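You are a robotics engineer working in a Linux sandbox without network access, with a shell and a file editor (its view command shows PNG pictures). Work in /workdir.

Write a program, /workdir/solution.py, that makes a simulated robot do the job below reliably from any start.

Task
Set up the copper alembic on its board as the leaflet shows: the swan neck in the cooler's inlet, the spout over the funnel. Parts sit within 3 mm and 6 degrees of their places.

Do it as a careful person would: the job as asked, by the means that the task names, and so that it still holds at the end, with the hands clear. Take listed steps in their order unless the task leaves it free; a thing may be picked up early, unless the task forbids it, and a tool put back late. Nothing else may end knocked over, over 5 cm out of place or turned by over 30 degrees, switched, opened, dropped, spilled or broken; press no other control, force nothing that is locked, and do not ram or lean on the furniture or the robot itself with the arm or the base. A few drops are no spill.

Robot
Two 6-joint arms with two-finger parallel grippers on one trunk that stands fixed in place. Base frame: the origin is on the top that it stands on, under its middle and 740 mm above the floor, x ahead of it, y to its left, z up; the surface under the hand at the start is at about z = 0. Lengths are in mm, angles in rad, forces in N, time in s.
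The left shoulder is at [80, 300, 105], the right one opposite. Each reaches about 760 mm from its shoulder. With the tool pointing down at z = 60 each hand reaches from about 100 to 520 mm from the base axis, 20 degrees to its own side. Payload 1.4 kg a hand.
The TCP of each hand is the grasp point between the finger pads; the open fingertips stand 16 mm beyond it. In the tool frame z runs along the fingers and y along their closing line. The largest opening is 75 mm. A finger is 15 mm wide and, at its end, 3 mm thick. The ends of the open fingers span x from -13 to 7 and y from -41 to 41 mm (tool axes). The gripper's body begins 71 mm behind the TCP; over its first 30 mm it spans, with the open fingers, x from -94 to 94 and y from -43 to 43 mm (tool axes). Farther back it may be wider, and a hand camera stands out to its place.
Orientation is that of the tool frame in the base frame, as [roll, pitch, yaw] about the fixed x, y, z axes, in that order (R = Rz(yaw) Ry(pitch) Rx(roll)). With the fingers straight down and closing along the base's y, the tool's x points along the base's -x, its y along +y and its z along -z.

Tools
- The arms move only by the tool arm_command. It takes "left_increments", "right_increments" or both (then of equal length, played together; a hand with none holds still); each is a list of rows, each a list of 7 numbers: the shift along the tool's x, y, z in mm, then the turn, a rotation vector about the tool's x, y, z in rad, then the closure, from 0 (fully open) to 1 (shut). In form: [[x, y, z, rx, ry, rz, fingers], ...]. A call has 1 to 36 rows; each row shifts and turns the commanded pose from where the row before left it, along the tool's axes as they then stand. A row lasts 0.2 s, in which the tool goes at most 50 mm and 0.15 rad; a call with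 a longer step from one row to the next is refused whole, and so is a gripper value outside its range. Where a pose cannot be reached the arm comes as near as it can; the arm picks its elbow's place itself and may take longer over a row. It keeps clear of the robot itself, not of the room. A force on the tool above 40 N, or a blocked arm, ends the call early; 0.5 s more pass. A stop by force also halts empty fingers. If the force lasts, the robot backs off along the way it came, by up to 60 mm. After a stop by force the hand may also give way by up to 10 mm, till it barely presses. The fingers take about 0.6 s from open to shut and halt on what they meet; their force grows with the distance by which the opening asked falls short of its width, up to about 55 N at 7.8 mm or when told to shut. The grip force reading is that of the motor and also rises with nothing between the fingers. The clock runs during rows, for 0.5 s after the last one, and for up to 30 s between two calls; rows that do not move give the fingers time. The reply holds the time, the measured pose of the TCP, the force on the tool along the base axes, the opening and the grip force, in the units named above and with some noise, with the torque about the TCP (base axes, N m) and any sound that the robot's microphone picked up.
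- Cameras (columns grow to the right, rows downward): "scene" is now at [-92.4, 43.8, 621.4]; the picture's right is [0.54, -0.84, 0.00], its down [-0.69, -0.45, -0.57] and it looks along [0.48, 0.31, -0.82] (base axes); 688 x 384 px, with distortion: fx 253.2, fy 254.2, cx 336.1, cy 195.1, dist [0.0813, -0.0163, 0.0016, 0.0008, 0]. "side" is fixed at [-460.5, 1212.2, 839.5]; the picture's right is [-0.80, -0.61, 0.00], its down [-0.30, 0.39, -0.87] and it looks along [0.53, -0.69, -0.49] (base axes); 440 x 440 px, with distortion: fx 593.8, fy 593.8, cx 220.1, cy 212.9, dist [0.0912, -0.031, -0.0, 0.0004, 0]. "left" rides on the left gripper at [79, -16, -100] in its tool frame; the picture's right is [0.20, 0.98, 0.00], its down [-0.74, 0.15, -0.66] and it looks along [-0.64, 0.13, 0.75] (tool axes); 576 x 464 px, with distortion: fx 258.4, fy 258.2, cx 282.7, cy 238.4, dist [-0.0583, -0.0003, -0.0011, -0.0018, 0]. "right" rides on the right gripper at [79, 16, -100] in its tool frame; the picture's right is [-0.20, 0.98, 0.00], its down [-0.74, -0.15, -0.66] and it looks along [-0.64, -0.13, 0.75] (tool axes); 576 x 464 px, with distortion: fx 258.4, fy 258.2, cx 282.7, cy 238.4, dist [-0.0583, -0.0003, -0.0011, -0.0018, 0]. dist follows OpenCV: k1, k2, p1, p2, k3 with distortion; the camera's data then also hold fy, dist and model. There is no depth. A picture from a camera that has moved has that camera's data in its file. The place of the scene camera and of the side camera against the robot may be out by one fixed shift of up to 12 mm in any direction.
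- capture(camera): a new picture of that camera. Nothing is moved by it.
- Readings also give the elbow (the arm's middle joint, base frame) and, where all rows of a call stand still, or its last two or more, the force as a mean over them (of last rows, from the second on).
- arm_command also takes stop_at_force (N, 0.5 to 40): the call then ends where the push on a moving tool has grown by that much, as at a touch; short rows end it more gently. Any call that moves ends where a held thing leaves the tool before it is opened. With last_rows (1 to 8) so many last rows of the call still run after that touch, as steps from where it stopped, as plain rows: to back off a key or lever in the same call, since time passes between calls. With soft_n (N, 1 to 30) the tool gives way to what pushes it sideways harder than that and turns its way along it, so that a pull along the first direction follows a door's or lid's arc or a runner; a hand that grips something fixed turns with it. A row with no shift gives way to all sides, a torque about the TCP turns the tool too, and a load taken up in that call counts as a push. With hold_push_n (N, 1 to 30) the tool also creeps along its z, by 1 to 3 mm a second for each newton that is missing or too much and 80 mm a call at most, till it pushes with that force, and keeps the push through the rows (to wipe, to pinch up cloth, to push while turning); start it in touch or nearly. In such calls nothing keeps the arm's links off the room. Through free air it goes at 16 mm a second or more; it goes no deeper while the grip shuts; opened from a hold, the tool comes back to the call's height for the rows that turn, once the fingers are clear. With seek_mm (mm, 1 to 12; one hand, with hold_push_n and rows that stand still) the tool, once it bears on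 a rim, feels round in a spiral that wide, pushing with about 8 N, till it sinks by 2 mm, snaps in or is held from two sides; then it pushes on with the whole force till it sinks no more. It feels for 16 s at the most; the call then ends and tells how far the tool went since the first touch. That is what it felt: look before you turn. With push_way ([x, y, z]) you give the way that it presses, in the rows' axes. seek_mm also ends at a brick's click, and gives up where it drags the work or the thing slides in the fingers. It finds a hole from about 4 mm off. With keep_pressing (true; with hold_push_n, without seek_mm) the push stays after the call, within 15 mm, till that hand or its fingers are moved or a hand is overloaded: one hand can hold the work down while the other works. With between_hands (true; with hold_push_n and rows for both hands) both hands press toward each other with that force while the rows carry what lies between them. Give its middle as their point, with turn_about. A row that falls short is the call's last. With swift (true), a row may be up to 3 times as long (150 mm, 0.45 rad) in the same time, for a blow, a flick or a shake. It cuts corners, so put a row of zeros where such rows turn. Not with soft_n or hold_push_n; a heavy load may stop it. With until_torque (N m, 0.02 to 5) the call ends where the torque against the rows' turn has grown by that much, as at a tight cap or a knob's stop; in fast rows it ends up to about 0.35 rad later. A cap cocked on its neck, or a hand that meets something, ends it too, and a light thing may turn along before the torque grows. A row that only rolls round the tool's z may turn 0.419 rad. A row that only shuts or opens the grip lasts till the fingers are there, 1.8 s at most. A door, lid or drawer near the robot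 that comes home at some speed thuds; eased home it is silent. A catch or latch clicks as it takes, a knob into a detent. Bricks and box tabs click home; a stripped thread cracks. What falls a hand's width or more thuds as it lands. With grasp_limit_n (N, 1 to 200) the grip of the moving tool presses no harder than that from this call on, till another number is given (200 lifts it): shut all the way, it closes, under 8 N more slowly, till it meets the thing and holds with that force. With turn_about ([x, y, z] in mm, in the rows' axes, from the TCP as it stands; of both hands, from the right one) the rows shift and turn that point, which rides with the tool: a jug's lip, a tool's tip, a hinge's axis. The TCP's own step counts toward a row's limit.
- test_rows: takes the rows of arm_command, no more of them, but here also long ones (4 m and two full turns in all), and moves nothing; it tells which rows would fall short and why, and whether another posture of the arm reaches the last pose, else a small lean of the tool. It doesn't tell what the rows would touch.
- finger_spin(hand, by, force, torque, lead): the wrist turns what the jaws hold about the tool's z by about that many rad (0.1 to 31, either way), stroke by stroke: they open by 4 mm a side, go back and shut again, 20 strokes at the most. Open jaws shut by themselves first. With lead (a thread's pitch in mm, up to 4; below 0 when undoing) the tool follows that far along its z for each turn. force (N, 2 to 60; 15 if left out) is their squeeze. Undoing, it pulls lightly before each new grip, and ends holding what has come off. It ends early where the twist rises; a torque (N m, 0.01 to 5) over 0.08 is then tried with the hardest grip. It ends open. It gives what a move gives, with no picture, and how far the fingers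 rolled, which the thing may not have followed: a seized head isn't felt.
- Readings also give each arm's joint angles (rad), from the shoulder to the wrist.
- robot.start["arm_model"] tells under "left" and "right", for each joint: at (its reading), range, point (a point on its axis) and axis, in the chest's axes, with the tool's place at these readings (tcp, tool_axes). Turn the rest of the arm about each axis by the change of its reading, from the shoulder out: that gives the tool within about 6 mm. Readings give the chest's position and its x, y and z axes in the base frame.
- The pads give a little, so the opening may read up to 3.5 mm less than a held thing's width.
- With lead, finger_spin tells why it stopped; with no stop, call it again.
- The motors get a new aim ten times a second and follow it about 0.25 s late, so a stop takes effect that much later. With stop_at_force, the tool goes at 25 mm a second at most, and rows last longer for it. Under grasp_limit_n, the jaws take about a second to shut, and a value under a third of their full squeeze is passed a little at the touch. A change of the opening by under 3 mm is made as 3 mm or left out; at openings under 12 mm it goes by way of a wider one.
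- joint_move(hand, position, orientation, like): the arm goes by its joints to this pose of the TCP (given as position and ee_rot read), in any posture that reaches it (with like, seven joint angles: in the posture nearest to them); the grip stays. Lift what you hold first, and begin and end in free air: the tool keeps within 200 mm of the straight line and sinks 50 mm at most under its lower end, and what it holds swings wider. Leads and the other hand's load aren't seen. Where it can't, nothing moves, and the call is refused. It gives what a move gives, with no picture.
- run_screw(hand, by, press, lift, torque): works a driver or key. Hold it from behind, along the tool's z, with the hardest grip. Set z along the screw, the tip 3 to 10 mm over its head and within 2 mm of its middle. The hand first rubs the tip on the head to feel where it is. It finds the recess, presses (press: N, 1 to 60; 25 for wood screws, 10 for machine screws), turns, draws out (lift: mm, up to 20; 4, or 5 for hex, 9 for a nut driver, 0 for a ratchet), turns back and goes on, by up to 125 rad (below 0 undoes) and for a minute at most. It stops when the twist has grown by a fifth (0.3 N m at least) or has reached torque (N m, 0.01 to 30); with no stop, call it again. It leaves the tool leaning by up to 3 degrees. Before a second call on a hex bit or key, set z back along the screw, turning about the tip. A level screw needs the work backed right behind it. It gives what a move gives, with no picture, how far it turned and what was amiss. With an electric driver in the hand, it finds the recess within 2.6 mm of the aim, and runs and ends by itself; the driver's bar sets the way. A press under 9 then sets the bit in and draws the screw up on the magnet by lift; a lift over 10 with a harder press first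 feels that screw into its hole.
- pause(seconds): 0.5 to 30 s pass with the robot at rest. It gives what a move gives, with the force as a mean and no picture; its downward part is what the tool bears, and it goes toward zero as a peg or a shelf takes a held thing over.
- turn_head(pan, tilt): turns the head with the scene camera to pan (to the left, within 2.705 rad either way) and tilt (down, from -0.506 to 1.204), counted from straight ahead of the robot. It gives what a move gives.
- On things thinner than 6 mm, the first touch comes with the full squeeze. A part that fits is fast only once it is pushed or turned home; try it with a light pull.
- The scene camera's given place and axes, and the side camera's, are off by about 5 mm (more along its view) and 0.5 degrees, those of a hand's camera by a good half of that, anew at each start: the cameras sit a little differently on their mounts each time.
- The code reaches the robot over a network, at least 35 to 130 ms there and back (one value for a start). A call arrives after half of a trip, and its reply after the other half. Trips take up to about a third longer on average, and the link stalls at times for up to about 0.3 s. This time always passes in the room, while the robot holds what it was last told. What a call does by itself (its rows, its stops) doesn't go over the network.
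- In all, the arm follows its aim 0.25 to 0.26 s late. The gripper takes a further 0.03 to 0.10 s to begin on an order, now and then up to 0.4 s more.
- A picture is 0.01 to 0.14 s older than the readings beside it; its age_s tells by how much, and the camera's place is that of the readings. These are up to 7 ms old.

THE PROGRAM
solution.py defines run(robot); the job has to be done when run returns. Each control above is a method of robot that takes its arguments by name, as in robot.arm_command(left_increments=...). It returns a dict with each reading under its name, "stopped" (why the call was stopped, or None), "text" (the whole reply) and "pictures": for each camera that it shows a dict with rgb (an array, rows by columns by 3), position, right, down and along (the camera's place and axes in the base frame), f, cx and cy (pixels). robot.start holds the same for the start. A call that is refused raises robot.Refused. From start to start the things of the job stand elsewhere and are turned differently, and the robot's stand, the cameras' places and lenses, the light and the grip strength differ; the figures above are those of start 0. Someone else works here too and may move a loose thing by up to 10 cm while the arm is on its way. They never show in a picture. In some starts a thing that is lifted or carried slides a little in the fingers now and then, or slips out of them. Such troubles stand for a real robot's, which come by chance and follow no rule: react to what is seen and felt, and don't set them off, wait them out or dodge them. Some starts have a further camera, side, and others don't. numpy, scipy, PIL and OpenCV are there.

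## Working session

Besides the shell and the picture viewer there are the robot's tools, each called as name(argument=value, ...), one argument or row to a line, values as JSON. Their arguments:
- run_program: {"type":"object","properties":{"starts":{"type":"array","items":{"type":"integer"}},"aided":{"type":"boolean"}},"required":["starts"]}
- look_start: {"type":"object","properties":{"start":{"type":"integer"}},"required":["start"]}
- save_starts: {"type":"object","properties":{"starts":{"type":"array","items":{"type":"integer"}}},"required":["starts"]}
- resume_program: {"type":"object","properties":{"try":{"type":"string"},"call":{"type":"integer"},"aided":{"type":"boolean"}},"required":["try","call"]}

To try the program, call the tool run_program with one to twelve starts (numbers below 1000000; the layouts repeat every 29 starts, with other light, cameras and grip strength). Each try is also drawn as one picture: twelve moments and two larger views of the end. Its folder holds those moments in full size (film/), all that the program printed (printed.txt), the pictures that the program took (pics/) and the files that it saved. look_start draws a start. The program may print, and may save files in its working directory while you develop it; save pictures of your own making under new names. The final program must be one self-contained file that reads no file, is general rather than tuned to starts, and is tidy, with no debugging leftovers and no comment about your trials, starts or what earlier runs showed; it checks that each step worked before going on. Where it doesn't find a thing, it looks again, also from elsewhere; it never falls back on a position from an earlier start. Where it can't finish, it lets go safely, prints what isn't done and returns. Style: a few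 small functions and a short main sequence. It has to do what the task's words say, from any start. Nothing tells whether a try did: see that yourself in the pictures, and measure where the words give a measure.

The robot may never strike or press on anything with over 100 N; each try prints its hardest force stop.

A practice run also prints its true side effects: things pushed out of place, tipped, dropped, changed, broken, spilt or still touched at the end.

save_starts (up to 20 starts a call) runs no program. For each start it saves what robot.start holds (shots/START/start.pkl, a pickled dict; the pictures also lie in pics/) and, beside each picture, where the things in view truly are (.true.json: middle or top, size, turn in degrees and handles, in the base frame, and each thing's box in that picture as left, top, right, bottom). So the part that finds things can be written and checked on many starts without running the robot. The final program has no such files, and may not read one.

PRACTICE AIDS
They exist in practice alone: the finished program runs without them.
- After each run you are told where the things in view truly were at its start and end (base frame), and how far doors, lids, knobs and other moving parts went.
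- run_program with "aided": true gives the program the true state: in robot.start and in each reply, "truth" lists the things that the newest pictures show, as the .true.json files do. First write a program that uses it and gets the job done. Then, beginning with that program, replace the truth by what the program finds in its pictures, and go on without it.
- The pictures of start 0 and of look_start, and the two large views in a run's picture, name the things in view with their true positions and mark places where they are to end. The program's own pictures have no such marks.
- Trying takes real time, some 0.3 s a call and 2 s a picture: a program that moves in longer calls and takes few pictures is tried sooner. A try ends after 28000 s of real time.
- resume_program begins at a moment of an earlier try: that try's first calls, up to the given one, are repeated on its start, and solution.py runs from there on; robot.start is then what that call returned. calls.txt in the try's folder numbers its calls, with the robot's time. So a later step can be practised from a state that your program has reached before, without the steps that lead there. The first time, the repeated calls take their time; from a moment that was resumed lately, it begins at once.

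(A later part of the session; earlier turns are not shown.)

```bash
cd /workdir; cat > /tmp/t.py <<'E'
import json,glob,pickle,collections
T=collections.defaultdict(dict)
for s in range(29):
    for f in glob.glob(f'shots/{s}/pics/*.true.json'):
        for t in json.load(open(f))['things']:
            T[t['name']][s]=t
pickle.dump(dict(T),open('truth.pkl','wb'))
names=['spirit burner','burner tripod','copper pot','herb sieve','herb column','cooler pillar','receiver bottle','small funnel','still thermometer','helmet rest','glass rest','leaflet']
for grp in (names[:6],names[6:]):
  print('   ',' | '.join(f'{n:20s}' for n in grp))
  for s in range(29):
    print(f'{s:3d}',' | '.join(('%4d %4d %3d %4d %d'%(*T[n][s]['centre'],T[n][s]['yaw'],T[n][s]['tilt']) if s in T[n] else ' '*20) for n in grp))
for n in ['stepped side','essence phial']: print(n,[(s,t['centre'],t['size']) for s,t in T[n].items()])
for n in T: print(n,set((tuple(t['size']),tuple(t['foot_top_z'])) for t in T[n].values()))
E
python3 /tmp/t.py
python3 - <<'E'
from PIL import Image
ims=[Image.open(f'/workdir/shots/{s}/pics/000_scene.png') for s in range(29)]
for k in range(0,29,6):
    W=Image.new('RGB',(688*2,384*3))
    for i,im in enumerate(ims[k:k+6]): W.paste(im,((i%2)*688,(i//2)*384))
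    W.save(f'/tmp/m{k//6}.png')
E
```

```text
    spirit burner        | burner tripod        | copper pot           | herb sieve           | herb column          | cooler pillar       
  0  119  429  26  -21 0 |  276  440  40  126 0 |  155  590  46   11 0 |  342  607  21   42 0 |  494  528  31  -95 0 |  446 -122  84  -88 0
  1  205  308  26    4 0 |  325  335  40  -87 0 |  167  438  46 -138 0 |  328  504  21  -28 0 |  429  301  31   -8 0 |  350 -200  84 -119 0
  2  259  486  26   16 0 |  399  470  40   14 0 |  135  593  46  -90 0 |  173  433  21   76 0 |  528  502  31  129 0 |  438 -130  84  -91 0
  3  141 -157  26  -40 0 |  286  153  40    9 0 |  152  188  46  -81 0 |  424  148  21  -97 0 |  607  135  31  106 0 |  380 -465  84 -109 0
  4  135  110  26 -119 0 |  280  -21  40  -90 0 |  256  191  46   16 0 |  412   72  21  -23 0 |  389  -21  31  109 0 |  397 -522  84  -92 0
  5  155  112  26  -58 0 |  252  312  40  -82 0 |  127  495  46   14 0 |  338  440  21  139 0 |  453  435  31   91 0 |  387 -216  84 -110 0
  6   95  -81  26   50 0 |  290   46  40 -104 0 |  145  104  46  -67 0 |  348  165  21   44 0 |  547   89  31  -28 0 |  429 -550  84  -91 0
  7  205  392  26   79 0 |  360  303  40 -102 0 |  330  471  46  -50 0 |  493  455  21  175 0 |  200  288  31  132 0 |  416 -220  84  -91 0
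  8   81 -124  26  104 0 |  360  -29  40 -129 0 |  114  118  46   62 0 |  329  102  21  -21 0 |  308 -184  31  -38 0 |  467 -643  84  -83 0
  9  201  341  26  -73 0 |  303  434  40  -85 0 |  151  498  46 -142 0 |  301  539  21  108 0 |  517  488  31  120 0 |  427 -121  84  -82 0
 10  161 -244  26  -38 0 |  259   36  40 -115 0 |  118  -70  46  -80 0 |  205  185  21   81 0 |  467  108  31  -41 0 |  383 -578  84  -91 0
 11   49 -131  26  -29 0 |  287  -27  40 -100 0 |  207  162  46   49 0 |  348  145  21   87 0 |  414  -74  31  -93 0 |  429 -491  84  -90 0
 12  428  -72  26  -81 0 |  147 -130  40  157 0 |  152   67  46   74 0 |  313   59  21 -167 0 |  477   18  31    4 0 |  390 -719  84  -95 0
 13  405  349  26  129 0 |  289  440  40 -118 0 |   93  545  46  134 0 |  497  528  21  -76 0 |  354  630  31  125 0 |  373  -99  84  -85 0
 14  172   77  26  -29 0 |  336  296  40  -87 0 |  230  431  46 -161 0 |  533  369  21 -147 0 |  196  281  31  -66 0 |  441 -288  84  -81 1
 15   48  -88  26  -83 0 |  247   23  40 -117 0 |  174  164  46   81 0 |  486  120  21   61 0 |  380   54  31  -47 0 |  314 -480  84 -108 0
 16  587   55  26   11 0 |  293  -56  40  -97 0 |  169   37  46  177 0 |  366   91  21   86 0 |  409  -70  31  -89 0 |  368 -611  84  -93 0
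 17  148   53  26 -167 0 |  195  204  40   93 0 |  229  356  46  177 0 |  409  294  21    8 0 |  539  267  31 -167 0 |  386 -349  84  -82 0
 18  342  607  26  108 0 |  356  489  40  -44 0 |  164  582  46  -90 0 |  193  441  21  -56 0 |  527  504  31  -25 0 |  394 -111  84  -95 0
 19  121  117  26  128 0 |  354  133  40  -89 0 |  270  255  46 -174 0 |  252  109  21  -12 0 |  498  220  31  -59 0 |  412 -409  84  -94 0
 20  134  426  26 -169 0 |  301  469  40  -84 0 |  189  624  46   -4 0 |  310  606  21   90 0 |  451  550  31  -84 0 |  436 -131  84  -92 0
 21   59 -134  26  115 0 |  306 -119  40  -78 0 |  150   49  46  -97 0 |  332   47  21 -155 0 |  438  -61  31   25 0 |  434 -647  84  -91 0
 22  184  257  26 -150 0 |  321  371  40  -98 0 |   88  487  46   56 0 |  255  493  21   48 0 |  582  448  31  -85 0 |  410 -203  84  -84 0
 23  527  569  26  -99 0 |  315  443  40  -60 0 |  102  472  46  -73 0 |  248  573  21  111 0 |  354  562  31 -173 0 |  402 -112  84  -94 0
 24   86 -117  26  -63 0 |  265 -128  40  -58 0 |  261   96  46 -120 0 |  458   -1  21 -176 0 |  435 -102  31  -56 0 |  404 -684  84  -88 0
 25  193 -418  26  174 0 |   71 -134  40   21 0 |  245  -22  46  -88 0 |  451 -106  21  156 0 |  334 -181  31 -115 0 |  439 -704  84  -91 0
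 26  196 -100  26  -97 0 |  293  252  40  106 0 |  220  403  46  152 0 |  159  169  21 -119 0 |  426  353  31 -146 0 |  408 -319  84  -90 0
 27  124  391  26 -110 0 |  343  420  40 -165 0 |   50  547  46   99 0 |  164  638  21  -59 0 |  528  549  31  109 0 |  377 -163  84  -88 0
 28  165  248  26   -4 0 |  392  327  40  -93 0 |  201  503  46 -100 0 |  342  520  21   74 0 |  476  465  31  -94 0 |  435 -232  84  -79 0
    receiver bottle      | small funnel         | still thermometer    | helmet rest          | glass rest           | leaflet             
  0  297 -243  30   92 0 |  150  -36  42  -69 0 |  171  -92  58  -69 0 |  444  -67  20  -88 0 |  160  -64  20  -69 0 |  605  228 133  -88 0
  1  351   17  30   15 0 |  195 -116  42 -103 0 |  182 -174  58 -103 0 |  377 -152  20 -119 0 |  188 -145  20 -103 0 |  589  120 133  -90 0
  2  385  172  30  -54 0 |  136   -3  42 -103 0 |  122  -61  58 -103 0 |                      |                      |                     
  3  132  -16  30  177 0 |  254 -303  42  -83 0 |  261 -363  58  -83 0 |  398 -413  20 -109 0 |  258 -333  20  -83 0 |                     
  4  164 -306  30  -99 0 |  249 -460  42  -81 0 |  259 -520  58  -81 0 |                      |                      |                     
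  5  370 -297  30  157 0 |  140  -95  42  -85 0 |  146 -155  58  -85 0 |  406 -165  20 -110 0 |                      |  614   90 133  -91 0
  6  198 -449  30 -110 0 |  311 -422  42  -65 0 |  336 -476  58  -65 0 |                      |                      |                     
  7  142  -25  30 -115 0 |  142 -129  42  -70 0 |  162 -185  58  -70 0 |  417 -165  20  -91 0 |  152 -157  20  -70 0 |  591  122 133  -91 0
  8  329 -509  30 -122 0 |  219 -532  42  -78 0 |  231 -590  58  -78 0 |                      |                      |                     
  9  171  140  30  -59 0 |  135   24  42  -69 0 |  157  -32  58  -69 0 |  419  -67  20  -82 0 |  146   -4  20  -69 0 |  594  178 133  -92 0
 10  145 -406  30  157 0 |  245 -422  42 -107 0 |  228 -479  58 -107 0 |                      |                      |                     
 11  318 -453  30   68 0 |  172 -370  42  -68 0 |  195 -426  58  -68 0 |                      |                      |                     
 12  243 -560  30 -111 0 |  108 -486  42  -60 0 |  138 -538  58  -60 0 |                      |                      |                     
 13  266   -4  30 -125 0 |  137   14  42  -60 0 |  167  -38  58  -60 0 |  369  -44  20  -85 0 |  152  -12  20  -60 0 |  591  158 133  -90 0
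 14  444 -362  30   42 0 |  147 -133  42  -92 0 |  145 -193  58  -92 0 |  436 -234  20  -86 0 |                      |                     
 15   76 -440  30    9 0 |  201 -366  42  -88 0 |  204 -426  58  -88 0 |                      |                      |                     
 16  113 -481  30  109 0 |  225 -531  42 -109 0 |  205 -587  58 -109 0 |                      |                      |                     
 17  401 -422  30  140 0 |  191 -244  42  -80 0 |  201 -303  58  -80 0 |  379 -294  20  -82 0 |                      |                     
 18  138  136  30   -6 0 |  142  -11  42  -98 0 |  133  -70  58  -98 0 |  398  -56  20  -95 0 |  137  -41  20  -98 0 |  567  230 133  -91 0
 19  299 -526  30   26 0 |  315 -326  42 -124 0 |  281 -376  58 -124 0 |  415 -354  20  -94 0 |  298 -351  20 -124 0 |                     
 20  133   34  30   62 0 |  269  -13  42  -67 0 |  292  -68  58  -67 0 |  438  -76  20  -92 0 |  281  -40  20  -67 0 |  595  281 133  -87 0
 21   55 -497  30  126 0 |  224 -528  42  -69 0 |  246 -584  58  -69 0 |                      |                      |                     
 22  117  106  30  -77 0 |  181  -51  42  -75 0 |  196 -109  58  -75 0 |  404 -149  20  -84 0 |  188  -80  20  -75 0 |                     
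 23  183  114  30  162 0 |  180    0  42 -129 0 |  143  -47  58 -129 0 |  406  -57  20  -94 0 |  161  -23  20 -129 0 |  559  254 133  -91 0
 24  250 -472  30  -97 0 |  155 -506  42 -107 0 |  138 -564  58 -107 0 |                      |                      |                     
 25  186 -226  30  -83 0 |  317 -612  42  -64 0 |  344 -665  58  -64 0 |                      |                      |                     
 26  141  -32  30  -77 0 |  284 -207  42  -80 0 |  295 -266  58  -80 0 |  408 -264  20  -90 0 |  289 -236  20  -80 0 |                     
 27   69 -133  30  143 0 |  230   -7  42  -95 0 |  225  -66  58  -95 0 |  375 -108  20  -88 0 |  228  -37  20  -95 0 |  558  203 133  -90 0
 28  467  199  30  -99 0 |  108  -69  42  -75 0 |  123 -127  58  -75 0 |  425 -178  20  -79 0 |                      |  612  116 133  -91 0
stepped side [(0, [430.0, 715.0, 92.0], [16.0, 186.0, 184.0]), (1, [430.0, 615.0, 92.0], [16.0, 186.0, 184.0]), (3, [495.0, 415.0, 92.0], [16.0, 186.0, 184.0]), (4, [495.0, 315.0, 92.0], [16.0, 186.0, 184.0]), (5, [495.0, 615.0, 92.0], [16.0, 186.0, 184.0]), (6, [495.0, 315.0, 92.0], [16.0, 186.0, 184.0]), (7, [430.0, 615.0, 92.0], [16.0, 186.0, 184.0]), (9, [430.0, 715.0, 92.0], [16.0, 186.0, 184.0]), (10, [495.0, 315.0, 92.0], [16.0, 186.0, 184.0]), (13, [430.0, 715.0, 92.0], [16.0, 186.0, 184.0]), (14, [495.0, 565.0, 92.0], [16.0, 186.0, 184.0]), (15, [495.0, 315.0, 92.0], [16.0, 186.0, 184.0]), (17, [495.0, 465.0, 92.0], [16.0, 186.0, 184.0]), (18, [430.0, 715.0, 92.0], [16.0, 186.0, 184.0]), (19, [495.0, 415.0, 92.0], [16.0, 186.0, 184.0]), (20, [430.0, 715.0, 92.0], [16.0, 186.0, 184.0]), (22, [495.0, 615.0, 92.0], [16.0, 186.0, 184.0]), (23, [430.0, 715.0, 92.0], [16.0, 186.0, 184.0]), (26, [495.0, 515.0, 92.0], [16.0, 186.0, 184.0]), (27,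 [430.0, 715.0, 92.0], [16.0, 186.0, 184.0]), (28, [495.0, 615.0, 92.0], [16.0, 186.0, 184.0])]
essence phial [(2, [307.0, 775.0, 38.0], [28.0, 28.0, 76.0]), (4, [307.0, 315.0, 38.0], [28.0, 28.0, 76.0]), (6, [307.0, 315.0, 38.0], [28.0, 28.0, 76.0]), (8, [307.0, 275.0, 38.0], [28.0, 28.0, 76.0]), (10, [307.0, 315.0, 38.0], [28.0, 28.0, 76.0]), (11, [307.0, 375.0, 38.0], [28.0, 28.0, 76.0]), (12, [307.0, 275.0, 38.0], [28.0, 28.0, 76.0]), (14, [369.0, 565.0, 38.0], [28.0, 28.0, 76.0]), (15, [307.0, 315.0, 38.0], [28.0, 28.0, 76.0]), (16, [307.0, 275.0, 38.0], [28.0, 28.0, 76.0]), (17, [369.0, 465.0, 38.0], [28.0, 28.0, 76.0]), (21, [307.0, 275.0, 38.0], [28.0, 28.0, 76.0]), (24, [307.0, 275.0, 38.0], [28.0, 28.0, 76.0]), (25, [307.0, 235.0, 38.0], [28.0, 28.0, 76.0])]
still board {((270.0, 150.0, 23.0), (0.0, 23.0))}
spirit burner {((50.0, 50.0, 52.0), (0.0, 52.0))}
burner tripod {((94.0, 94.0, 80.0), (0.0, 80.0))}
copper pot {((102.0, 102.0, 92.0), (0.0, 92.0))}
herb sieve {((55.0, 55.0, 42.0), (0.0, 42.0))}
herb column {((65.0, 65.0, 62.0), (0.0, 62.0))}
cooler pillar {((32.0, 32.0, 116.0), (26.0, 142.0)), ((32.0, 32.0, 116.0), (26.0, 143.0))}
receiver bottle {((40.0, 40.0, 60.0), (0.0, 60.0))}
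small funnel {((38.0, 36.0, 44.0), (20.0, 64.0))}
coil cooler {((58.0, 90.0, 100.0), (0.0, 100.0))}
swan neck helmet {((178.0, 58.0, 79.0), (-18.0, 79.0)), ((178.0, 58.0, 79.0), (13.0, 92.0)), ((178.0, 58.0, 79.0), (-1.0, 93.0))}
still thermometer {((18.0, 18.0, 100.0), (8.0, 108.0))}
leaflet {((420.0, 193.0, 265.0), (0.0, 265.0))}
helmet rest {((160.0, 66.0, 40.0), (0.0, 40.0))}
glass rest {((110.0, 50.0, 40.0), (0.0, 40.0))}
stepped side {((16.0, 186.0, 184.0), (0.0, 184.0))}
essence phial {((28.0, 28.0, 76.0), (0.0, 76.0))}
```

View /tmp/m0.png

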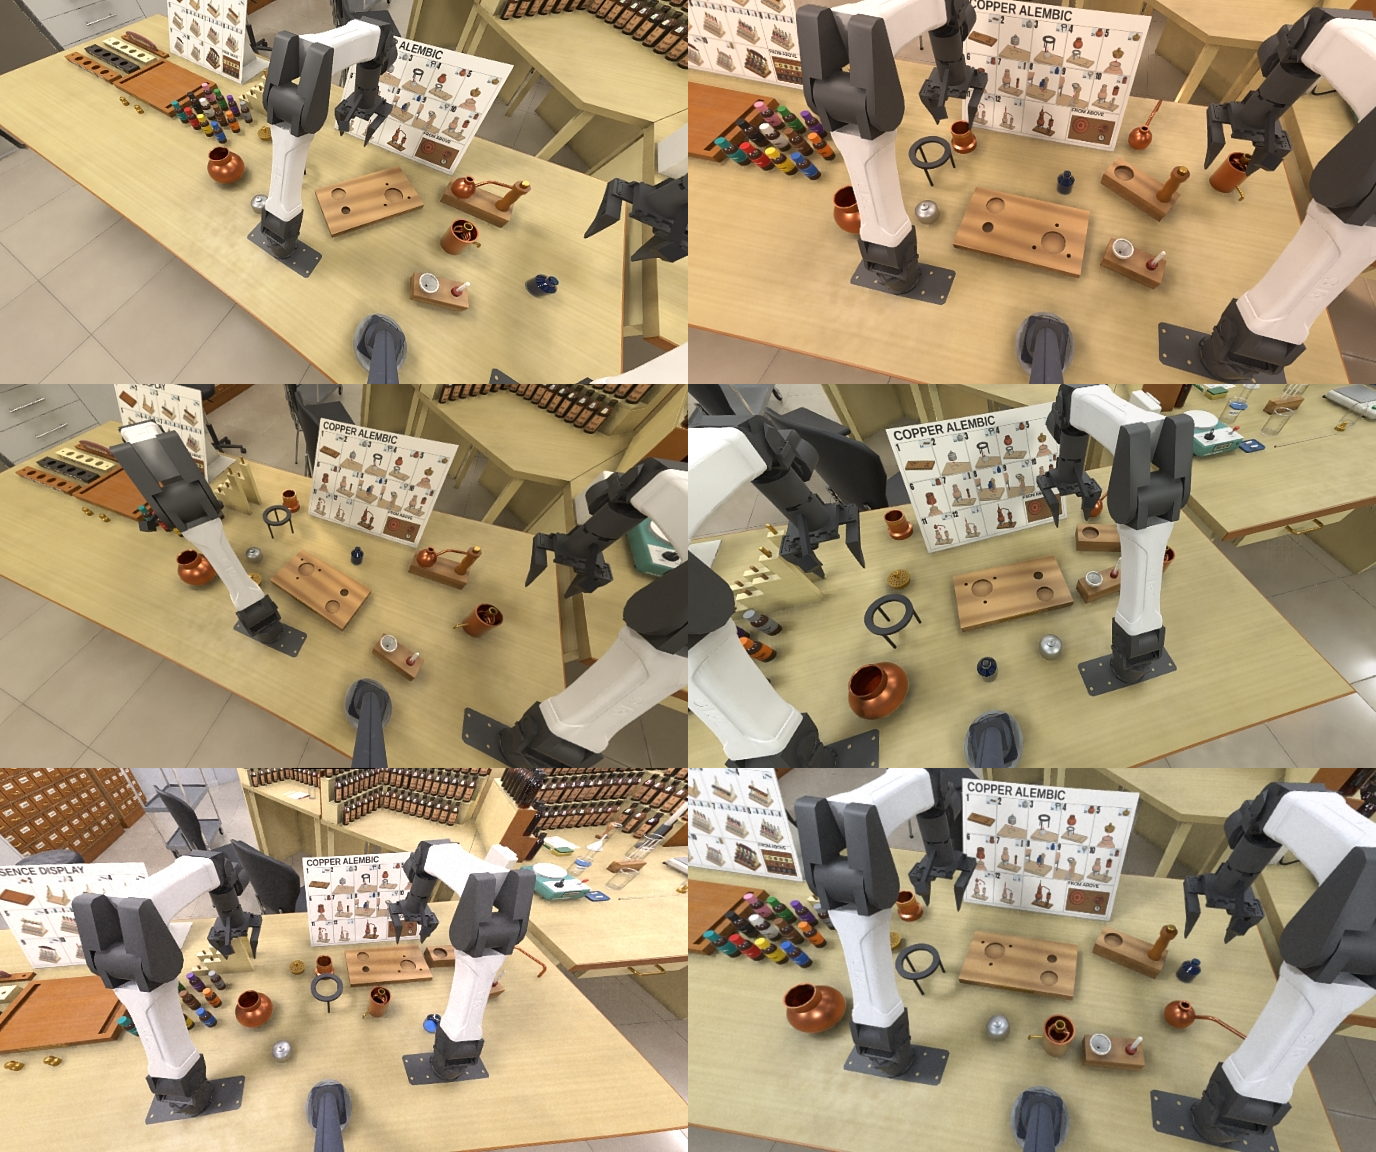

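```bash
cd /workdir; cat > solution.py <<'E'
import numpy as np, time, pickle
from scipy.spatial.transform import Rotation as Rot
from PIL import Image
def rpy(R): return Rot.from_matrix(R).as_euler('xyz').tolist()
def R_of(e): return Rot.from_euler('xyz',e).as_matrix()
DOWN=np.diag([-1.,1,-1])
def Rz(a): return Rot.from_euler('z',a).as_matrix()
def Ry(a): return Rot.from_euler('y',a).as_matrix()
def run(robot):
    print([a for a in dir(robot) if not a.startswith('__')])
    print(robot.start.keys())
    t=time.time()
    r=robot.arm_command(left_increments=[[0,0,-30,0,0,0,0]]*3)
    print(time.time()-t, r['text'], list(r['pictures']), r.keys())
    t=time.time()
    r=robot.arm_command(left_increments=[[0,0,0,0,0,0,0]]*3)
    print(time.time()-t, r['text'], list(r['pictures']))
    r=robot.arm_command(left_increments=[[0,0,0,0,0,0,0]]*3)
    print(time.time()-t, r['text'], list(r['pictures']))
    print(robot.test_rows(left_increments=[[-600,0,0,0,0,0,0]]))
    k=0
    for p in ([450,228,260],[500,330,300],[500,228,300],[500,120,300],[480,330,220],[480,228,220],[480,120,220],[460,330,150],[460,228,150],[460,120,150]):
        R=Ry(-0.25)@DOWN
        try:
            t=time.time()
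            r=robot.joint_move(hand='left',position=p,orientation=rpy(R))
            print(p,r['left_position'],r['left_ee_rot'],r['left_joint angles'],r['clock'],time.time()-t)
            t=time.time()
            c=robot.capture(camera='left')
            print(time.time()-t)
            if k==0: print(c['text'],c.keys())
            Image.fromarray(c['pictures']['left']['rgb'][::-1,::-1]).save(f'leaf{k}.png')
        except robot.Refused as e: print('refused',e)
        k+=1
E
```

```text
(no output)
```

run_program(
  starts=[0],
  aided=true,
)

```text
start 0: the program ran to its end; ended at 8 s after 17 calls; force stops 0; side effects: none; picture: runs/004_start0/film.png
truly, at the start (base frame, mm): still board middle [298.0, 186.0, 12.0], turned 143.0 degrees; spirit burner middle [119.0, 429.0, 26.0], turned -21.0 degrees; burner tripod middle [276.0, 440.0, 40.0], turned 126.0 degrees; copper pot middle [155.0, 590.0, 46.0], turned 11.0 degrees; herb sieve middle [342.0, 607.0, 21.0], turned 42.0 degrees; herb column middle [494.0, 528.0, 31.0], turned -95.0 degrees; cooler pillar middle [446.0, -122.0, 84.0], turned -88.0 degrees; receiver bottle middle [297.0, -243.0, 30.0], turned 92.0 degrees; small funnel middle [150.0, -36.0, 42.0], turned -69.0 degrees; coil cooler middle [305.0, -73.0, 50.0], turned 23.0 degrees; swan neck helmet middle [470.0, -76.0, 52.0], turned -63.0 degrees; still thermometer middle [171.0, -92.0, 58.0], turned -69.0 degrees; leaflet middle [605.0, 228.0, 133.0], turned -88.0 degrees; helmet rest middle [444.0, -67.0, 20.0], turned -88.0 degrees; glass rest middle [160.0, -64.0, 20.0], turned -69.0 degrees; stepped side middle [430.0, 715.0, 92.0], turned 180.0 degrees
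truly, at the end (base frame, mm): still board middle [298.0, 186.0, 12.0], turned 143.0 degrees; spirit burner middle [119.0, 429.0, 26.0], turned -21.0 degrees; burner tripod middle [276.0, 440.0, 40.0], turned 126.0 degrees; copper pot middle [155.0, 590.0, 46.0], turned 11.0 degrees; herb sieve middle [342.0, 607.0, 21.0], turned 42.0 degrees; herb column middle [494.0, 528.0, 31.0], turned -95.0 degrees; cooler pillar middle [446.0, -122.0, 84.0], turned -88.0 degrees; receiver bottle middle [297.0, -243.0, 30.0], turned 92.0 degrees; small funnel middle [150.0, -36.0, 42.0], turned -69.0 degrees; coil cooler middle [305.0, -73.0, 50.0], turned 23.0 degrees; swan neck helmet middle [470.0, -76.0, 52.0], turned -63.0 degrees; still thermometer middle [171.0, -92.0, 58.0], turned -69.0 degrees; leaflet middle [605.0, 228.0, 133.0], turned -88.0 degrees; helmet rest middle [444.0, -67.0, 20.0], turned -88.0 degrees; glass rest middle [160.0, -64.0, 20.0], turned -69.0 degrees
tilt': 0, 'foot_top_z': [0.0, 92.0]}, {'name': 'herb sieve', 'centre': [342.0, 607.0, 21.0], 'size': [55.0, 55.0, 42.0], 'yaw': 42.0, 'tilt': 0, 'foot_top_z': [0.0, 42.0]}, {'name': 'herb column', 'centre': [494.0, 528.0, 31.0], 'size': [65.0, 65.0, 62.0], 'yaw': -95.0, 'tilt': 0, 'foot_top_z': [0.0, 62.0]}, {'name': 'cooler pillar', 'centre': [446.0, -122.0, 84.0], 'size': [32.0, 32.0, 116.0], 'yaw': -88.0, 'tilt': 0, 'foot_top_z': [26.0, 142.0]}, {'name': 'receiver bottle', 'centre': [297.0, -243.0, 30.0], 'size': [40.0, 40.0, 60.0], 'yaw': 92.0, 'tilt': 0, 'foot_top_z': [0.0, 60.0]}, {'name': 'small funnel', 'centre': [150.0, -36.0, 42.0], 'size': [38.0, 36.0, 44.0], 'yaw': -69.0, 'tilt': 0, 'foot_top_z': [20.0, 64.0]}, {'name': 'coil cooler', 'centre': [305.0, -73.0, 50.0], 'size': [58.0, 90.0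, 100.0], 'yaw': 23.0, 'tilt': 0, 'foot_top_z': [0.0, 100.0]}, {'name': 'swan neck helmet', 'centre': [470.0, -76.0, 52.0], 'size': [178.0, 58.0, 79.0], 'yaw': -63.0, 'tilt': 0, 'foot_top_z': [13.0, 92.0]}, {'name': 'still thermometer', 'centre': [171.0, -92.0, 58.0], 'size': [18.0, 18.0, 100.0], 'yaw': -69.0, 'tilt': 0, 'foot_top_z': [8.0, 108.0]}, {'name': 'leaflet', 'centre': [605.0, 228.0, 133.0], 'size': [420.0, 193.0, 265.0], 'yaw': -88.0, 'tilt': 0, 'foot_top_z': [0.0, 265.0]}, {'name': 'helmet rest', 'centre': [444.0, -67.0, 20.0], 'size': [160.0, 66.0, 40.0], 'yaw': -88.0, 'tilt': 0, 'foot_top_z': [0.0, 40.0]}, {'name': 'glass rest', 'centre': [160.0, -64.0, 20.0], 'size': [110.0, 50.0, 40.0], 'yaw': -69.0, 'tilt': 0, 'foot_top_z': [0.0, 40.0]}, {'name': 'stepped side', 'centre': [430.0, 715.0, 92.0], 'size': [16.0, 186.0, 184.0], 'yaw': 180.0, 'tilt': 0, 'foot_top_z': [0.0, 184.0]}], 'pictures': {}}
refused it found no way there; nothing moved
refused it found no way there; nothing moved
refused it found no way there; nothing moved
refused it found no way there; nothing moved
refused it found no way there; nothing moved
refused it found no way there; nothing moved
refused it found no way there; nothing moved
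[460, 330, 150] [457.3, 329.2, 149.5] [3.14, 0.241, -3.142] [-0.072, 0.459, 0.0, 1.145, 1.297, 1.555, -0.07] 5.5 0.24419212341308594
1.0136563777923584
[460, 228, 150] [459.6, 228.4, 150.0] [-3.137, 0.251, 3.138] [0.175, 0.483, 0.0, 1.108, 1.302, 1.609, 0.166] 6.8 0.3379802703857422
0.4817922115325928
[460, 120, 150] [459.1, 120.8, 150.0] [-3.138, 0.248, 3.138] [0.419, 0.667, 0.0, 0.815, 1.431, 1.667, 0.405] 8.1 0.3394348621368408
0.5416533946990967
```

```bash
cd /workdir; ls -R runs/004_start0 | head -50; cut -c1-900 runs/004_start0/printed.txt | head -90; cat runs/004_start0/calls.txt | cut -c1-200
```

```text
runs/004_start0:
calls.txt
film
film.png
leaf7.png
leaf8.png
leaf9.png
pics
printed.txt
solution.py

runs/004_start0/film:
00_0s.png
01_0s.png
02_0s.png
03_5s.png
04_5s.png
05_5s.png
06_5s.png
07_5s.png
08_5s.png
09_8s.png
10_8s.png
11_8s.png

runs/004_start0/pics:
000_left.json
000_left.png
000_right.json
000_right.png
000_scene.json
000_scene.png
000_side.json
000_side.png
014_left.json
014_left.png
016_left.json
016_left.png
018_left.json
018_left.png
['Refused', '_answer', '_n', 'start']
dict_keys(['stopped', 'text', 'clock', 'left_position', 'left_ee_rot', 'left_wrist_force', 'left_wrist_torque', 'left_width', 'left_grip_force', 'left_joint angles', 'left_elbow', 'right_position', 'right_ee_rot', 'right_wrist_force', 'right_wrist_torque', 'right_width', 'right_grip_force', 'right_joint angles', 'right_elbow', 'chest position', 'chest axes', 'head pan, tilt', 'truth', 'pictures', 'arm_model'])
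0.27965712547302246 clock: 1.0
left_position: [396.0, 297.2, 148.7]
left_ee_rot: [-3.138, -0.012, -3.14]
left_wrist_force: [-0.3, -0.3, 0.8]
left_wrist_torque: [-0.02, 0.0, 0.01]
left_width: 75.0
left_grip_force: 0.0
left_joint angles: [0.005, 0.45, 0.0, 1.18, 1.525, 1.567, 0.007]
left_elbow: [194.9, 299.1, 342.8]
left hand out of reach, approached as far as the arm can: row 2 (row 2: joint 4 at its end (1 is at the shoulder); short by 28.0 mm and 0.0 rad)
right_position: [396.7, -296.6, 121.8]
right_ee_rot: [3.136, -0.026, -3.142]
right_wrist_force: [0.4, 0.2, 0.3]
right_wrist_torque: [0.01, -0.03, -0.01]
right_width: 75.0
right_grip_force: 0.1
right_joint angles: [0.007, 0.452, 0.0, 1.286, 1.429, 1.566, 0.007]
right_elbow: [195.1, -299.0, 341.9]
left joints allow a turn about the tool's z of: [2.094, -2.094]
chest position: [-0.0, -0.1, 105.0]
chest axes: [[1.0, 0.0, 0.0], [0.0, 1.0, 0.0], [0.0, 0.0, 1.0]]
head pan, tilt: [0.576, 0.965] [] dict_keys(['stopped', 'text', 'clock', 'left_position', 'left_ee_rot', 'left_wrist_force', 'left_wrist_torque', 'left_width', 'left_grip_force', 'left_joint angles', 'left_elbow', 'left hand out of reach, approached as far as the arm can', 'right_position', 'right_ee_rot', 'right_wrist_force', 'right_wrist_torque', 'right_width', 'right_grip_force', 'right_joint angles', 'right_elbow', "left joints allow a turn about the tool's z of", 'chest position', 'chest axes', 'head pan, tilt', 'truth', 'pictures'])
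0.27103209495544434 clock: 2.2
left_position: [395.9, 297.3, 148.6]
left_ee_rot: [-3.138, -0.014, -3.14]
left_wrist_force: [0.2, -0.7, 0.0]
left_mean force: [-0.23, -0.01, -0.29]
left_wrist_torque: [0.01, -0.01, 0.0]
left_width: 75.0
left_grip_force: 0.0
left_joint angles: [0.005, 0.45, 0.0, 1.18, 1.525, 1.567, 0.007]
left_elbow: [194.9, 299.1, 342.8]
right_position: [396.7, -296.6, 121.8]
right_ee_rot: [3.136, -0.026, -3.142]
right_wrist_force: [-0.7, -0.3, -0.3]
right_mean force: [0.02, -0.02, -0.03]
right_wrist_torque: [0.01, 0.0, -0.01]
right_width: 75.0
right_grip_force: 0.0
right_joint angles: [0.007, 0.452, 0.0, 1.286, 1.429, 1.566, 0.007]
right_elbow: [195.1, -299.0, 341.9]
left joints allow a turn about the tool's z of: [2.094, -2.094]
chest position: [-0.0, -0.1, 105.0]
chest axes: [[1.0, 0.0, 0.0], [0.0, 1.0, 0.0], [0.0, 0.0, 1.0]]
head pan, tilt: [0.576, 0.965] []
0.5375370979309082 clock: 3.5
left_position: [395.9, 297.3, 148.7]
left_ee_rot: [-3.138, -0.014, -3.14]
left_wrist_force: [-0.6, -0.6, 0.2]
left_mean force: [-0.34, 0.02, -0.29]
left_wrist_torque: [0.0, -0.05, -0.01]
left_width: 75.0
left_grip_force: 0.0
left_joint angles: [0.005, 0.45, 0.0, 1.18, 1.525, 1.567, 0.007]
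left_elbow: [194.9, 299.1, 342.8]
right_position: [396.7, -296.6, 121.8]
right_ee_rot: [3.136, -0.026, -3.142]
right_wrist_force: [0.5, 0.1, -0.6]
right_mean force: [0.07, -0.05, 0.06]
right_wrist_torque: [-0.01, 0.02, -0.01]
right_width: 75.0
right_grip_force: 0.1
right_joint angles: [0.007, 0.452, 0.0, 1.286, 1.429, 1.566, 0.007]
right_elbow: [195.1, -299.0, 341.9]
left joints allow a turn about the tool's z of: [2.094, -2.094]
chest position: [-0.0, -0.1, 105.0]
chest axes: [[1.0, 0.0, 0.0], [0.0, 1.0, 0.0], [0.0, 0.0, 1.0]]
head pan, tilt: [0.576, 0.965] []
{'stopped': None, 'text': 'left hand would fall short: row 1 (row 1: joint 4 at its end (1 is at the shoulder); short by 591.0 mm and 0.0 rad; no clear posture reaches the last pose from here)', 'left hand would fall short': 'row 1 (row 1: joint 4 at its end (1 is at the shoulder); short by 591.0 mm and 0.0 rad; no clear posture reaches the last pose from here)', 'truth': [{'name': 'still board', 'centre': [298.0, 186.0, 12.0], 'size': [270.0, 150.0, 23.0], 'yaw': 143.0, 'tilt': 0, 'foot_top_z': [0.0, 23.0]}, {'name': 'spirit burner', 'centre': [119.0, 429.0, 26.0], 'size': [50.0, 50.0, 52.0], 'yaw': -21.0, 'tilt': 0, 'foot_top_z': [0.0, 52.0]}, {'name': 'burner tripod', 'centre': [276.0, 440.0, 40.0], 'size': [94.0, 94.0, 80.0], 'yaw': 126.0, 'tilt': 0, 'foot_top_z': [0.0, 80.0]}, {'name': 'copper pot', 'centre': [155.0, 590.0, 46.0], 'size': [102.0, 102.0, 92.0], 'yaw': 11.0, 'tilt': 0
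refused it found no way there; nothing moved
refused it found no way there; nothing moved
refused it found no way there; nothing moved
refused it found no way there; nothing moved
refused it found no way there; nothing moved
refused it found no way there; nothing moved
refused it found no way there; nothing moved
[460, 330, 150] [457.3, 329.2, 149.5] [3.14, 0.241, -3.142] [-0.072, 0.459, 0.0, 1.145, 1.297, 1.555, -0.07] 5.5 0.24419212341308594
1.0136563777923584
[460, 228, 150] [459.6, 228.4, 150.0] [-3.137, 0.251, 3.138] [0.175, 0.483, 0.0, 1.108, 1.302, 1.609, 0.166] 6.8 0.3379802703857422
0.4817922115325928
[460, 120, 150] [459.1, 120.8, 150.0] [-3.138, 0.248, 3.138] [0.419, 0.667, 0.0, 0.815, 1.431, 1.667, 0.405] 8.1 0.3394348621368408
0.5416533946990967
1 1.0 s arm_command
2 2.2 s arm_command
3 3.5 s arm_command
4 3.6 s test_rows
5 5.5 s joint_move
6 5.6 s capture
7 6.8 s joint_move
8 6.9 s capture
9 8.1 s joint_move
10 8.3 s capture
```

```bash
cd /workdir; python3 - <<'E'
from PIL import Image
W=Image.new('RGB',(576*3,464))
for i in range(3): W.paste(Image.open(f'runs/004_start0/leaf{7+i}.png'),(576*i,0))
W.save('/tmp/a.png')
E
```

```text
(no output)
```

View /tmp/a.png

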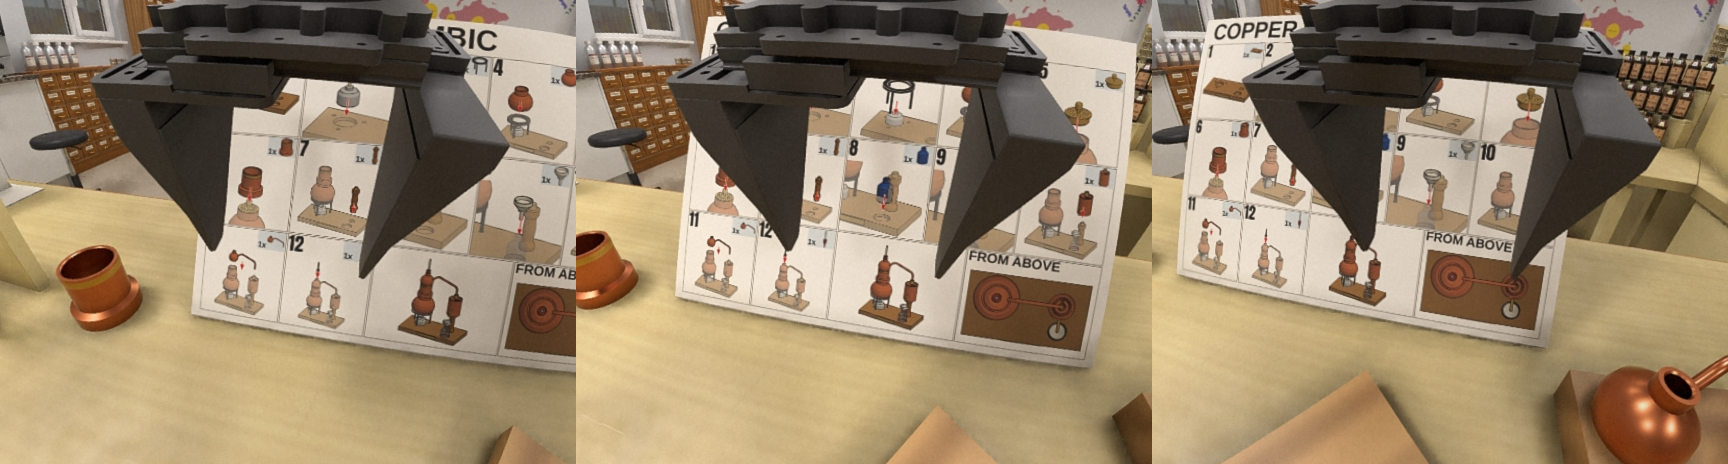

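```bash
mkdir -p /workdir/dev; cd /workdir; cat > dev/kin.py <<'E'
import numpy as np
from scipy.spatial.transform import Rotation as Rot
SIDE={'left':1.,'right':-1.}
LO=np.array([-2.583,-1.535,0.035,-1.535,0.035,-2.059]); HI=np.array([3.019,2.059,3.054,1.535,3.106,2.059])
def rot(axis,a): return Rot.from_euler(axis,a).as_matrix()
def rpy(R): return Rot.from_matrix(R).as_euler('xyz').tolist()
def pose(R=np.eye(3),p=(0,0,0)):
    T=np.eye(4);T[:3,:3]=R;T[:3,3]=p;return T
def inv(T): return pose(T[:3,:3].T,-T[:3,:3].T@T[:3,3])
def read(r,h): return pose(Rot.from_euler('xyz',r[h+'_ee_rot']).as_matrix(),r[h+'_position'])
def joints(r,h): return np.delete(np.array(r[h+'_joint angles']),2)
L1,L2,O2,L3,L4,O4=264.,245.,60.,74.,166.3,44.
def frames(h,q):
    s=SIDE[h]
    T1=pose(rot('z',-s*q[0]),(60,300*s,105))
    T2=T1@pose(rot('y',q[1]),(20,0,0))
    T3=T2@pose(rot('y',q[2]),(0,0,L1))
    T4=T3@pose(rot('y',q[3]),(-O2,0,L2))
    T5=T4@pose(rot('x',-s*(q[4]-np.pi/2)),(0,0,L3))
    T6=T5@pose(rot('z',-s*q[5]))@pose(p=(O4,0,L4))
    return [T1,T2,T3,T4,T5,T6]
def fk(h,q): return frames(h,q)[-1]
def ik(h,T,margin=0.):
    s=SIDE[h]
    W=(T@[-O4,0,-L4,1])[:3]-(60,300*s,105)
    yaw=np.arctan2(W[1],W[0])
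    R=rot('z',-yaw)@T[:3,:3]
    pitch=np.arctan2(R[0,2],R[2,2])
    if pitch<-1: pitch+=2*np.pi
    b=-np.arcsin(np.clip(R[1,2],-1,1))
    M=rot('x',-b)@rot('y',-pitch)@R
    roll=np.arctan2(M[1,0],M[0,0])
    u=np.hypot(W[0],W[1])-20-L3*np.sin(pitch); v=W[2]-L3*np.cos(pitch)
    Lf=np.hypot(L2,O2)
    c=(u*u+v*v-L1*L1-Lf*Lf)/(2*L1*Lf)
    if abs(c)>1: return None
    e=np.arccos(c)
    q2=np.arctan2(u,v)-np.arctan2(Lf*np.sin(e),L1+Lf*c)
    q3=e+np.arctan2(O2,L2)
    q=np.array([-s*yaw,q2,q3,pitch-q2-q3,np.pi/2-s*b,-s*roll])
    return q if (q>LO+margin).all() and (q<HI-margin).all() else None
def toolR(az,tilt,roll=0.):
    return rot('z',az)@rot('y',np.pi-tilt)@rot('z',roll)
if __name__=='__main__':
    import pickle
    for s in range(0,29,4):
        d=pickle.load(open(f'/workdir/shots/{s}/start.pkl','rb'))
        for h in SIDE:
            q=np.delete(d['arm_model'][h]['at'],2);T=read(d,h);F=fk(h,q);E=inv(F)@T
            print(h,E[:3,3].round(1),Rot.from_matrix(E[:3,:3]).as_rotvec().round(3),(ik(h,T)-q).round(3))
    for tilt in range(0,100,10):
        print(tilt,[ (lambda z:(min(z),max(z)) if z else None)([z for z in range(0,700,5) if ik('left',pose(toolR(0,np.radians(tilt)),(60+r,300,z)),0.04) is not None]) for r in range(150,750,50)])
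E
python3 dev/kin.py
```

```text
left [-0.1 -0.   0. ] [0.001 0.    0.001] [-0.     0.001 -0.001  0.    -0.001 -0.001]
right [ 0.   0.1 -0.1] [-0.001 -0.001  0.   ] [-0.    -0.001  0.    -0.    -0.001 -0.   ]
left [0.1 0.1 0.1] [-0.     0.001  0.001] [-0.     0.     0.     0.     0.    -0.001]
right [-0.   0.   0.1] [ 0.     0.001 -0.   ] [ 0.     0.001 -0.001  0.001  0.    -0.   ]
left [0.1 0.  0.1] [0.001 0.    0.001] [-0.    -0.     0.001 -0.001 -0.001 -0.001]
right [ 0.1  0.  -0.2] [0.001 0.001 0.   ] [ 0.     0.    -0.001  0.001  0.001  0.   ]
left [ 0.2  0.  -0.2] [-0.    -0.     0.001] [ 0.    -0.001  0.001  0.     0.    -0.   ]
right [-0.2 -0.1 -0.1] [-0.    -0.001 -0.   ] [-0.    -0.     0.    -0.001 -0.    -0.   ]
left [ 0.2 -0.1 -0.4] [0.    0.001 0.001] [ 0.     0.    -0.002  0.002 -0.    -0.   ]
right [-0.  -0.1 -0.1] [-0.    -0.     0.001] [-0.    -0.    -0.     0.    -0.     0.001]
left [0. 0. 0.] [0.    0.    0.001] [-0.     0.    -0.     0.    -0.    -0.001]
right [-0.2 -0.  -0. ] [0.001 0.    0.   ] [ 0.     0.001 -0.002  0.001  0.001  0.001]
left [-0.   0.  -0.2] [-0.     0.001 -0.   ] [ 0.     0.001 -0.002  0.002  0.     0.   ]
right [-0.  0. -0.] [-0.001  0.    -0.001] [-0.     0.    -0.     0.    -0.001 -0.001]
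left [-0.   0.2 -0.1] [-0.001 -0.001  0.001] [-0.    -0.001  0.001 -0.001  0.001 -0.001]
right [-0.1  0.1 -0.2] [ 0.    -0.001 -0.001] [ 0.001 -0.    -0.001 -0.     0.    -0.001]
0 [(0, 155), (0, 165), (0, 165), (0, 155), (0, 135), (0, 100), (0, 40), None, None, None, None, None]
10 [(0, 185), (0, 200), (0, 205), (0, 200), (0, 190), (0, 165), (0, 120), (0, 45), None, None, None, None]
20 [(0, 215), (0, 235), (0, 250), (0, 250), (0, 240), (0, 220), (0, 190), (0, 130), (0, 25), None, None, None]
30 [(0, 250), (0, 280), (0, 290), (0, 295), (0, 290), (0, 275), (0, 250), (0, 200), (0, 130), (0, 10), None, None]
40 [(0, 295), (0, 325), (0, 340), (0, 345), (0, 340), (0, 330), (0, 300), (0, 260), (0, 205), (0, 125), None, None]
50 [(25, 345), (10, 375), (0, 390), (0, 395), (0, 390), (0, 375), (0, 350), (0, 315), (0, 270), (0, 210), (0, 120), None]
60 [(115, 400), (45, 425), (35, 440), (0, 445), (0, 440), (0, 425), (0, 400), (0, 370), (0, 330), (0, 280), (0, 210), (0, 95)]
70 [(180, 460), (100, 480), (75, 490), (50, 490), (0, 480), (0, 465), (0, 445), (0, 420), (0, 385), (0, 340), (0, 280), (0, 195)]
80 [None, (175, 530), (120, 535), (105, 530), (30, 525), (10, 510), (0, 495), (0, 470), (0, 435), (0, 395), (0, 345), (0, 270)]
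90 [None, (235, 570), (160, 575), (150, 575), (95, 565), (80, 555), (65, 540), (35, 515), (0, 485), (0, 445), (0, 395), (0, 330)]
```

```bash
cd /workdir; cat > dev/ex.py <<'E'
from kin import *
import pickle
from PIL import Image
def mount(start,h):
    c=start['pictures'][h]
    return inv(read(start,h))@pose(np.c_[c['right'],c['down'],c['along']],c['position'])
def view_pose(h,M,point,dist,az,tilt,v=-0.35,roll=0.):
    R=toolR(az,tilt,roll)
    d=np.array([0,v,1.]);d/=np.linalg.norm(d)
    cam=np.array(point)-dist*(R@M[:3,:3]@d)
    return pose(R,cam-R@M[:3,3])
def jm(robot,h,T):
    q=ik(h,T)
    if q is None: print('no ik',T[:3,3]); return None
    try: return robot.joint_move(hand=h,position=T[:3,3].tolist(),orientation=rpy(T[:3,:3]),like=np.insert(q,2,0).tolist())
    except robot.Refused as e: print('refused',e,T[:3,3]); return None
E
cat > solution.py <<'E'
import sys; sys.path.insert(0,'/workdir/dev')
from ex import *
def run(robot):
    h='left';M=mount(robot.start,h);print(M.round(4),mount(robot.start,'right').round(4))
    k=0
    for z,x in ((45,535),(125,575),(200,612)):
        for y in (370,280,190,100):
            T=view_pose(h,M,(x,y,z),175,0,np.radians(35))
            r=jm(robot,h,T)
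            if r:
                c=robot.capture(camera=h)
                if k==0: print(c['truth'])
                print(T[:3,3].round(),r['left_position'],r['stopped'])
                Image.fromarray(c['pictures']['left']['rgb'][::-1,::-1]).save(f'leaf{k}.png')
            k+=1
E
```

```text
(no output)
```

run_program(
  starts=[0],
  aided=true,
)

```text
start 0: the program ran to its end; ended at 11 s after 16 calls; force stops 0; side effects: none; picture: runs/005_start0/film.png
truly, at the start (base frame, mm): still board middle [298.0, 186.0, 12.0], turned 143.0 degrees; spirit burner middle [119.0, 429.0, 26.0], turned -21.0 degrees; burner tripod middle [276.0, 440.0, 40.0], turned 126.0 degrees; copper pot middle [155.0, 590.0, 46.0], turned 11.0 degrees; herb sieve middle [342.0, 607.0, 21.0], turned 42.0 degrees; herb column middle [494.0, 528.0, 31.0], turned -95.0 degrees; cooler pillar middle [446.0, -122.0, 84.0], turned -88.0 degrees; receiver bottle middle [297.0, -243.0, 30.0], turned 92.0 degrees; small funnel middle [150.0, -36.0, 42.0], turned -69.0 degrees; coil cooler middle [305.0, -73.0, 50.0], turned 23.0 degrees; swan neck helmet middle [470.0, -76.0, 52.0], turned -63.0 degrees; still thermometer middle [171.0, -92.0, 58.0], turned -69.0 degrees; leaflet middle [605.0, 228.0, 133.0], turned -88.0 degrees; helmet rest middle [444.0, -67.0, 20.0], turned -88.0 degrees; glass rest middle [160.0, -64.0, 20.0], turned -69.0 degrees; stepped side middle [430.0, 715.0, 92.0], turned 180.0 degrees
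truly, at the end (base frame, mm): still board middle [298.0, 186.0, 12.0], turned 143.0 degrees; spirit burner middle [119.0, 429.0, 26.0], turned -21.0 degrees; burner tripod middle [276.0, 440.0, 40.0], turned 126.0 degrees; copper pot middle [155.0, 590.0, 46.0], turned 11.0 degrees; herb sieve middle [342.0, 607.0, 21.0], turned 42.0 degrees; herb column middle [494.0, 528.0, 31.0], turned -95.0 degrees; cooler pillar middle [446.0, -122.0, 84.0], turned -88.0 degrees; receiver bottle middle [297.0, -243.0, 30.0], turned 92.0 degrees; small funnel middle [150.0, -36.0, 42.0], turned -69.0 degrees; coil cooler middle [305.0, -73.0, 50.0], turned 23.0 degrees; swan neck helmet middle [470.0, -76.0, 52.0], turned -63.0 degrees; still thermometer middle [171.0, -92.0, 58.0], turned -69.0 degrees; leaflet middle [605.0, 228.0, 133.0], turned -88.0 degrees; helmet rest middle [444.0, -67.0, 20.0], turned -88.0 degrees; glass rest middle [160.0, -64.0, 20.0], turned -69.0 degrees
]}, {'name': 'burner tripod', 'centre': [276.0, 440.0, 40.0], 'size': [94.0, 94.0, 80.0], 'yaw': 126.0, 'tilt': 0, 'foot_top_z': [0.0, 80.0]}, {'name': 'copper pot', 'centre': [155.0, 590.0, 46.0], 'size': [102.0, 102.0, 92.0], 'yaw': 11.0, 'tilt': 0, 'foot_top_z': [0.0, 92.0]}, {'name': 'herb sieve', 'centre': [342.0, 607.0, 21.0], 'size': [55.0, 55.0, 42.0], 'yaw': 42.0, 'tilt': 0, 'foot_top_z': [0.0, 42.0]}, {'name': 'herb column', 'centre': [494.0, 528.0, 31.0], 'size': [65.0, 65.0, 62.0], 'yaw': -95.0, 'tilt': 0, 'foot_top_z': [0.0, 62.0]}, {'name': 'cooler pillar', 'centre': [446.0, -122.0, 84.0], 'size': [32.0, 32.0, 116.0], 'yaw': -88.0, 'tilt': 0, 'foot_top_z': [26.0, 142.0]}, {'name': 'receiver bottle', 'centre': [297.0, -243.0, 30.0], 'size': [40.0, 40.0, 60.0], 'yaw': 92.0, 'tilt': 0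, 'foot_top_z': [0.0, 60.0]}, {'name': 'small funnel', 'centre': [150.0, -36.0, 42.0], 'size': [38.0, 36.0, 44.0], 'yaw': -69.0, 'tilt': 0, 'foot_top_z': [20.0, 64.0]}, {'name': 'coil cooler', 'centre': [305.0, -73.0, 50.0], 'size': [58.0, 90.0, 100.0], 'yaw': 23.0, 'tilt': 0, 'foot_top_z': [0.0, 100.0]}, {'name': 'swan neck helmet', 'centre': [470.0, -76.0, 52.0], 'size': [178.0, 58.0, 79.0], 'yaw': -63.0, 'tilt': 0, 'foot_top_z': [13.0, 92.0]}, {'name': 'still thermometer', 'centre': [171.0, -92.0, 58.0], 'size': [18.0, 18.0, 100.0], 'yaw': -69.0, 'tilt': 0, 'foot_top_z': [8.0, 108.0]}, {'name': 'leaflet', 'centre': [605.0, 228.0, 133.0], 'size': [420.0, 193.0, 265.0], 'yaw': -88.0, 'tilt': 0, 'foot_top_z': [0.0, 265.0]}, {'name': 'helmet rest', 'centre': [444.0, -67.0, 20.0], 'size': [160.0, 66.0, 40.0], 'yaw': -88.0, 'tilt': 0, 'foot_top_z': [0.0, 40.0]}, {'name': 'stepped side', 'centre': [495.0, 715.0, 92.0], 'size': [16.0, 186.0, 184.0], 'yaw': 180.0, 'tilt': 0, 'foot_top_z': [0.0, 184.0]}, {'name': 'stepped side', 'centre': [430.0, 715.0, 92.0], 'size': [16.0, 186.0, 184.0], 'yaw': 180.0, 'tilt': 0, 'foot_top_z': [0.0, 184.0]}]
[512. 373. 106.] [513.4, 371.9, 104.5] None
[512. 283. 106.] [512.7, 283.3, 104.5] None
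[512. 193. 106.] [511.4, 193.6, 106.5] None
[512. 103. 106.] [511.1, 103.6, 106.3] None
[552. 373. 186.] [552.8, 375.1, 186.6] None
[552. 283. 186.] [552.3, 282.7, 182.6] None
[552. 193. 186.] [551.1, 192.3, 186.7] None
[552. 103. 186.] [549.8, 104.1, 183.0] None
no ik [588.87161911 372.65027336 260.83435768]
no ik [588.87161911 282.65027336 260.83435768]
no ik [588.87161911 192.65027336 260.83435768]
no ik [588.87161911 102.65027336 260.83435768]
```

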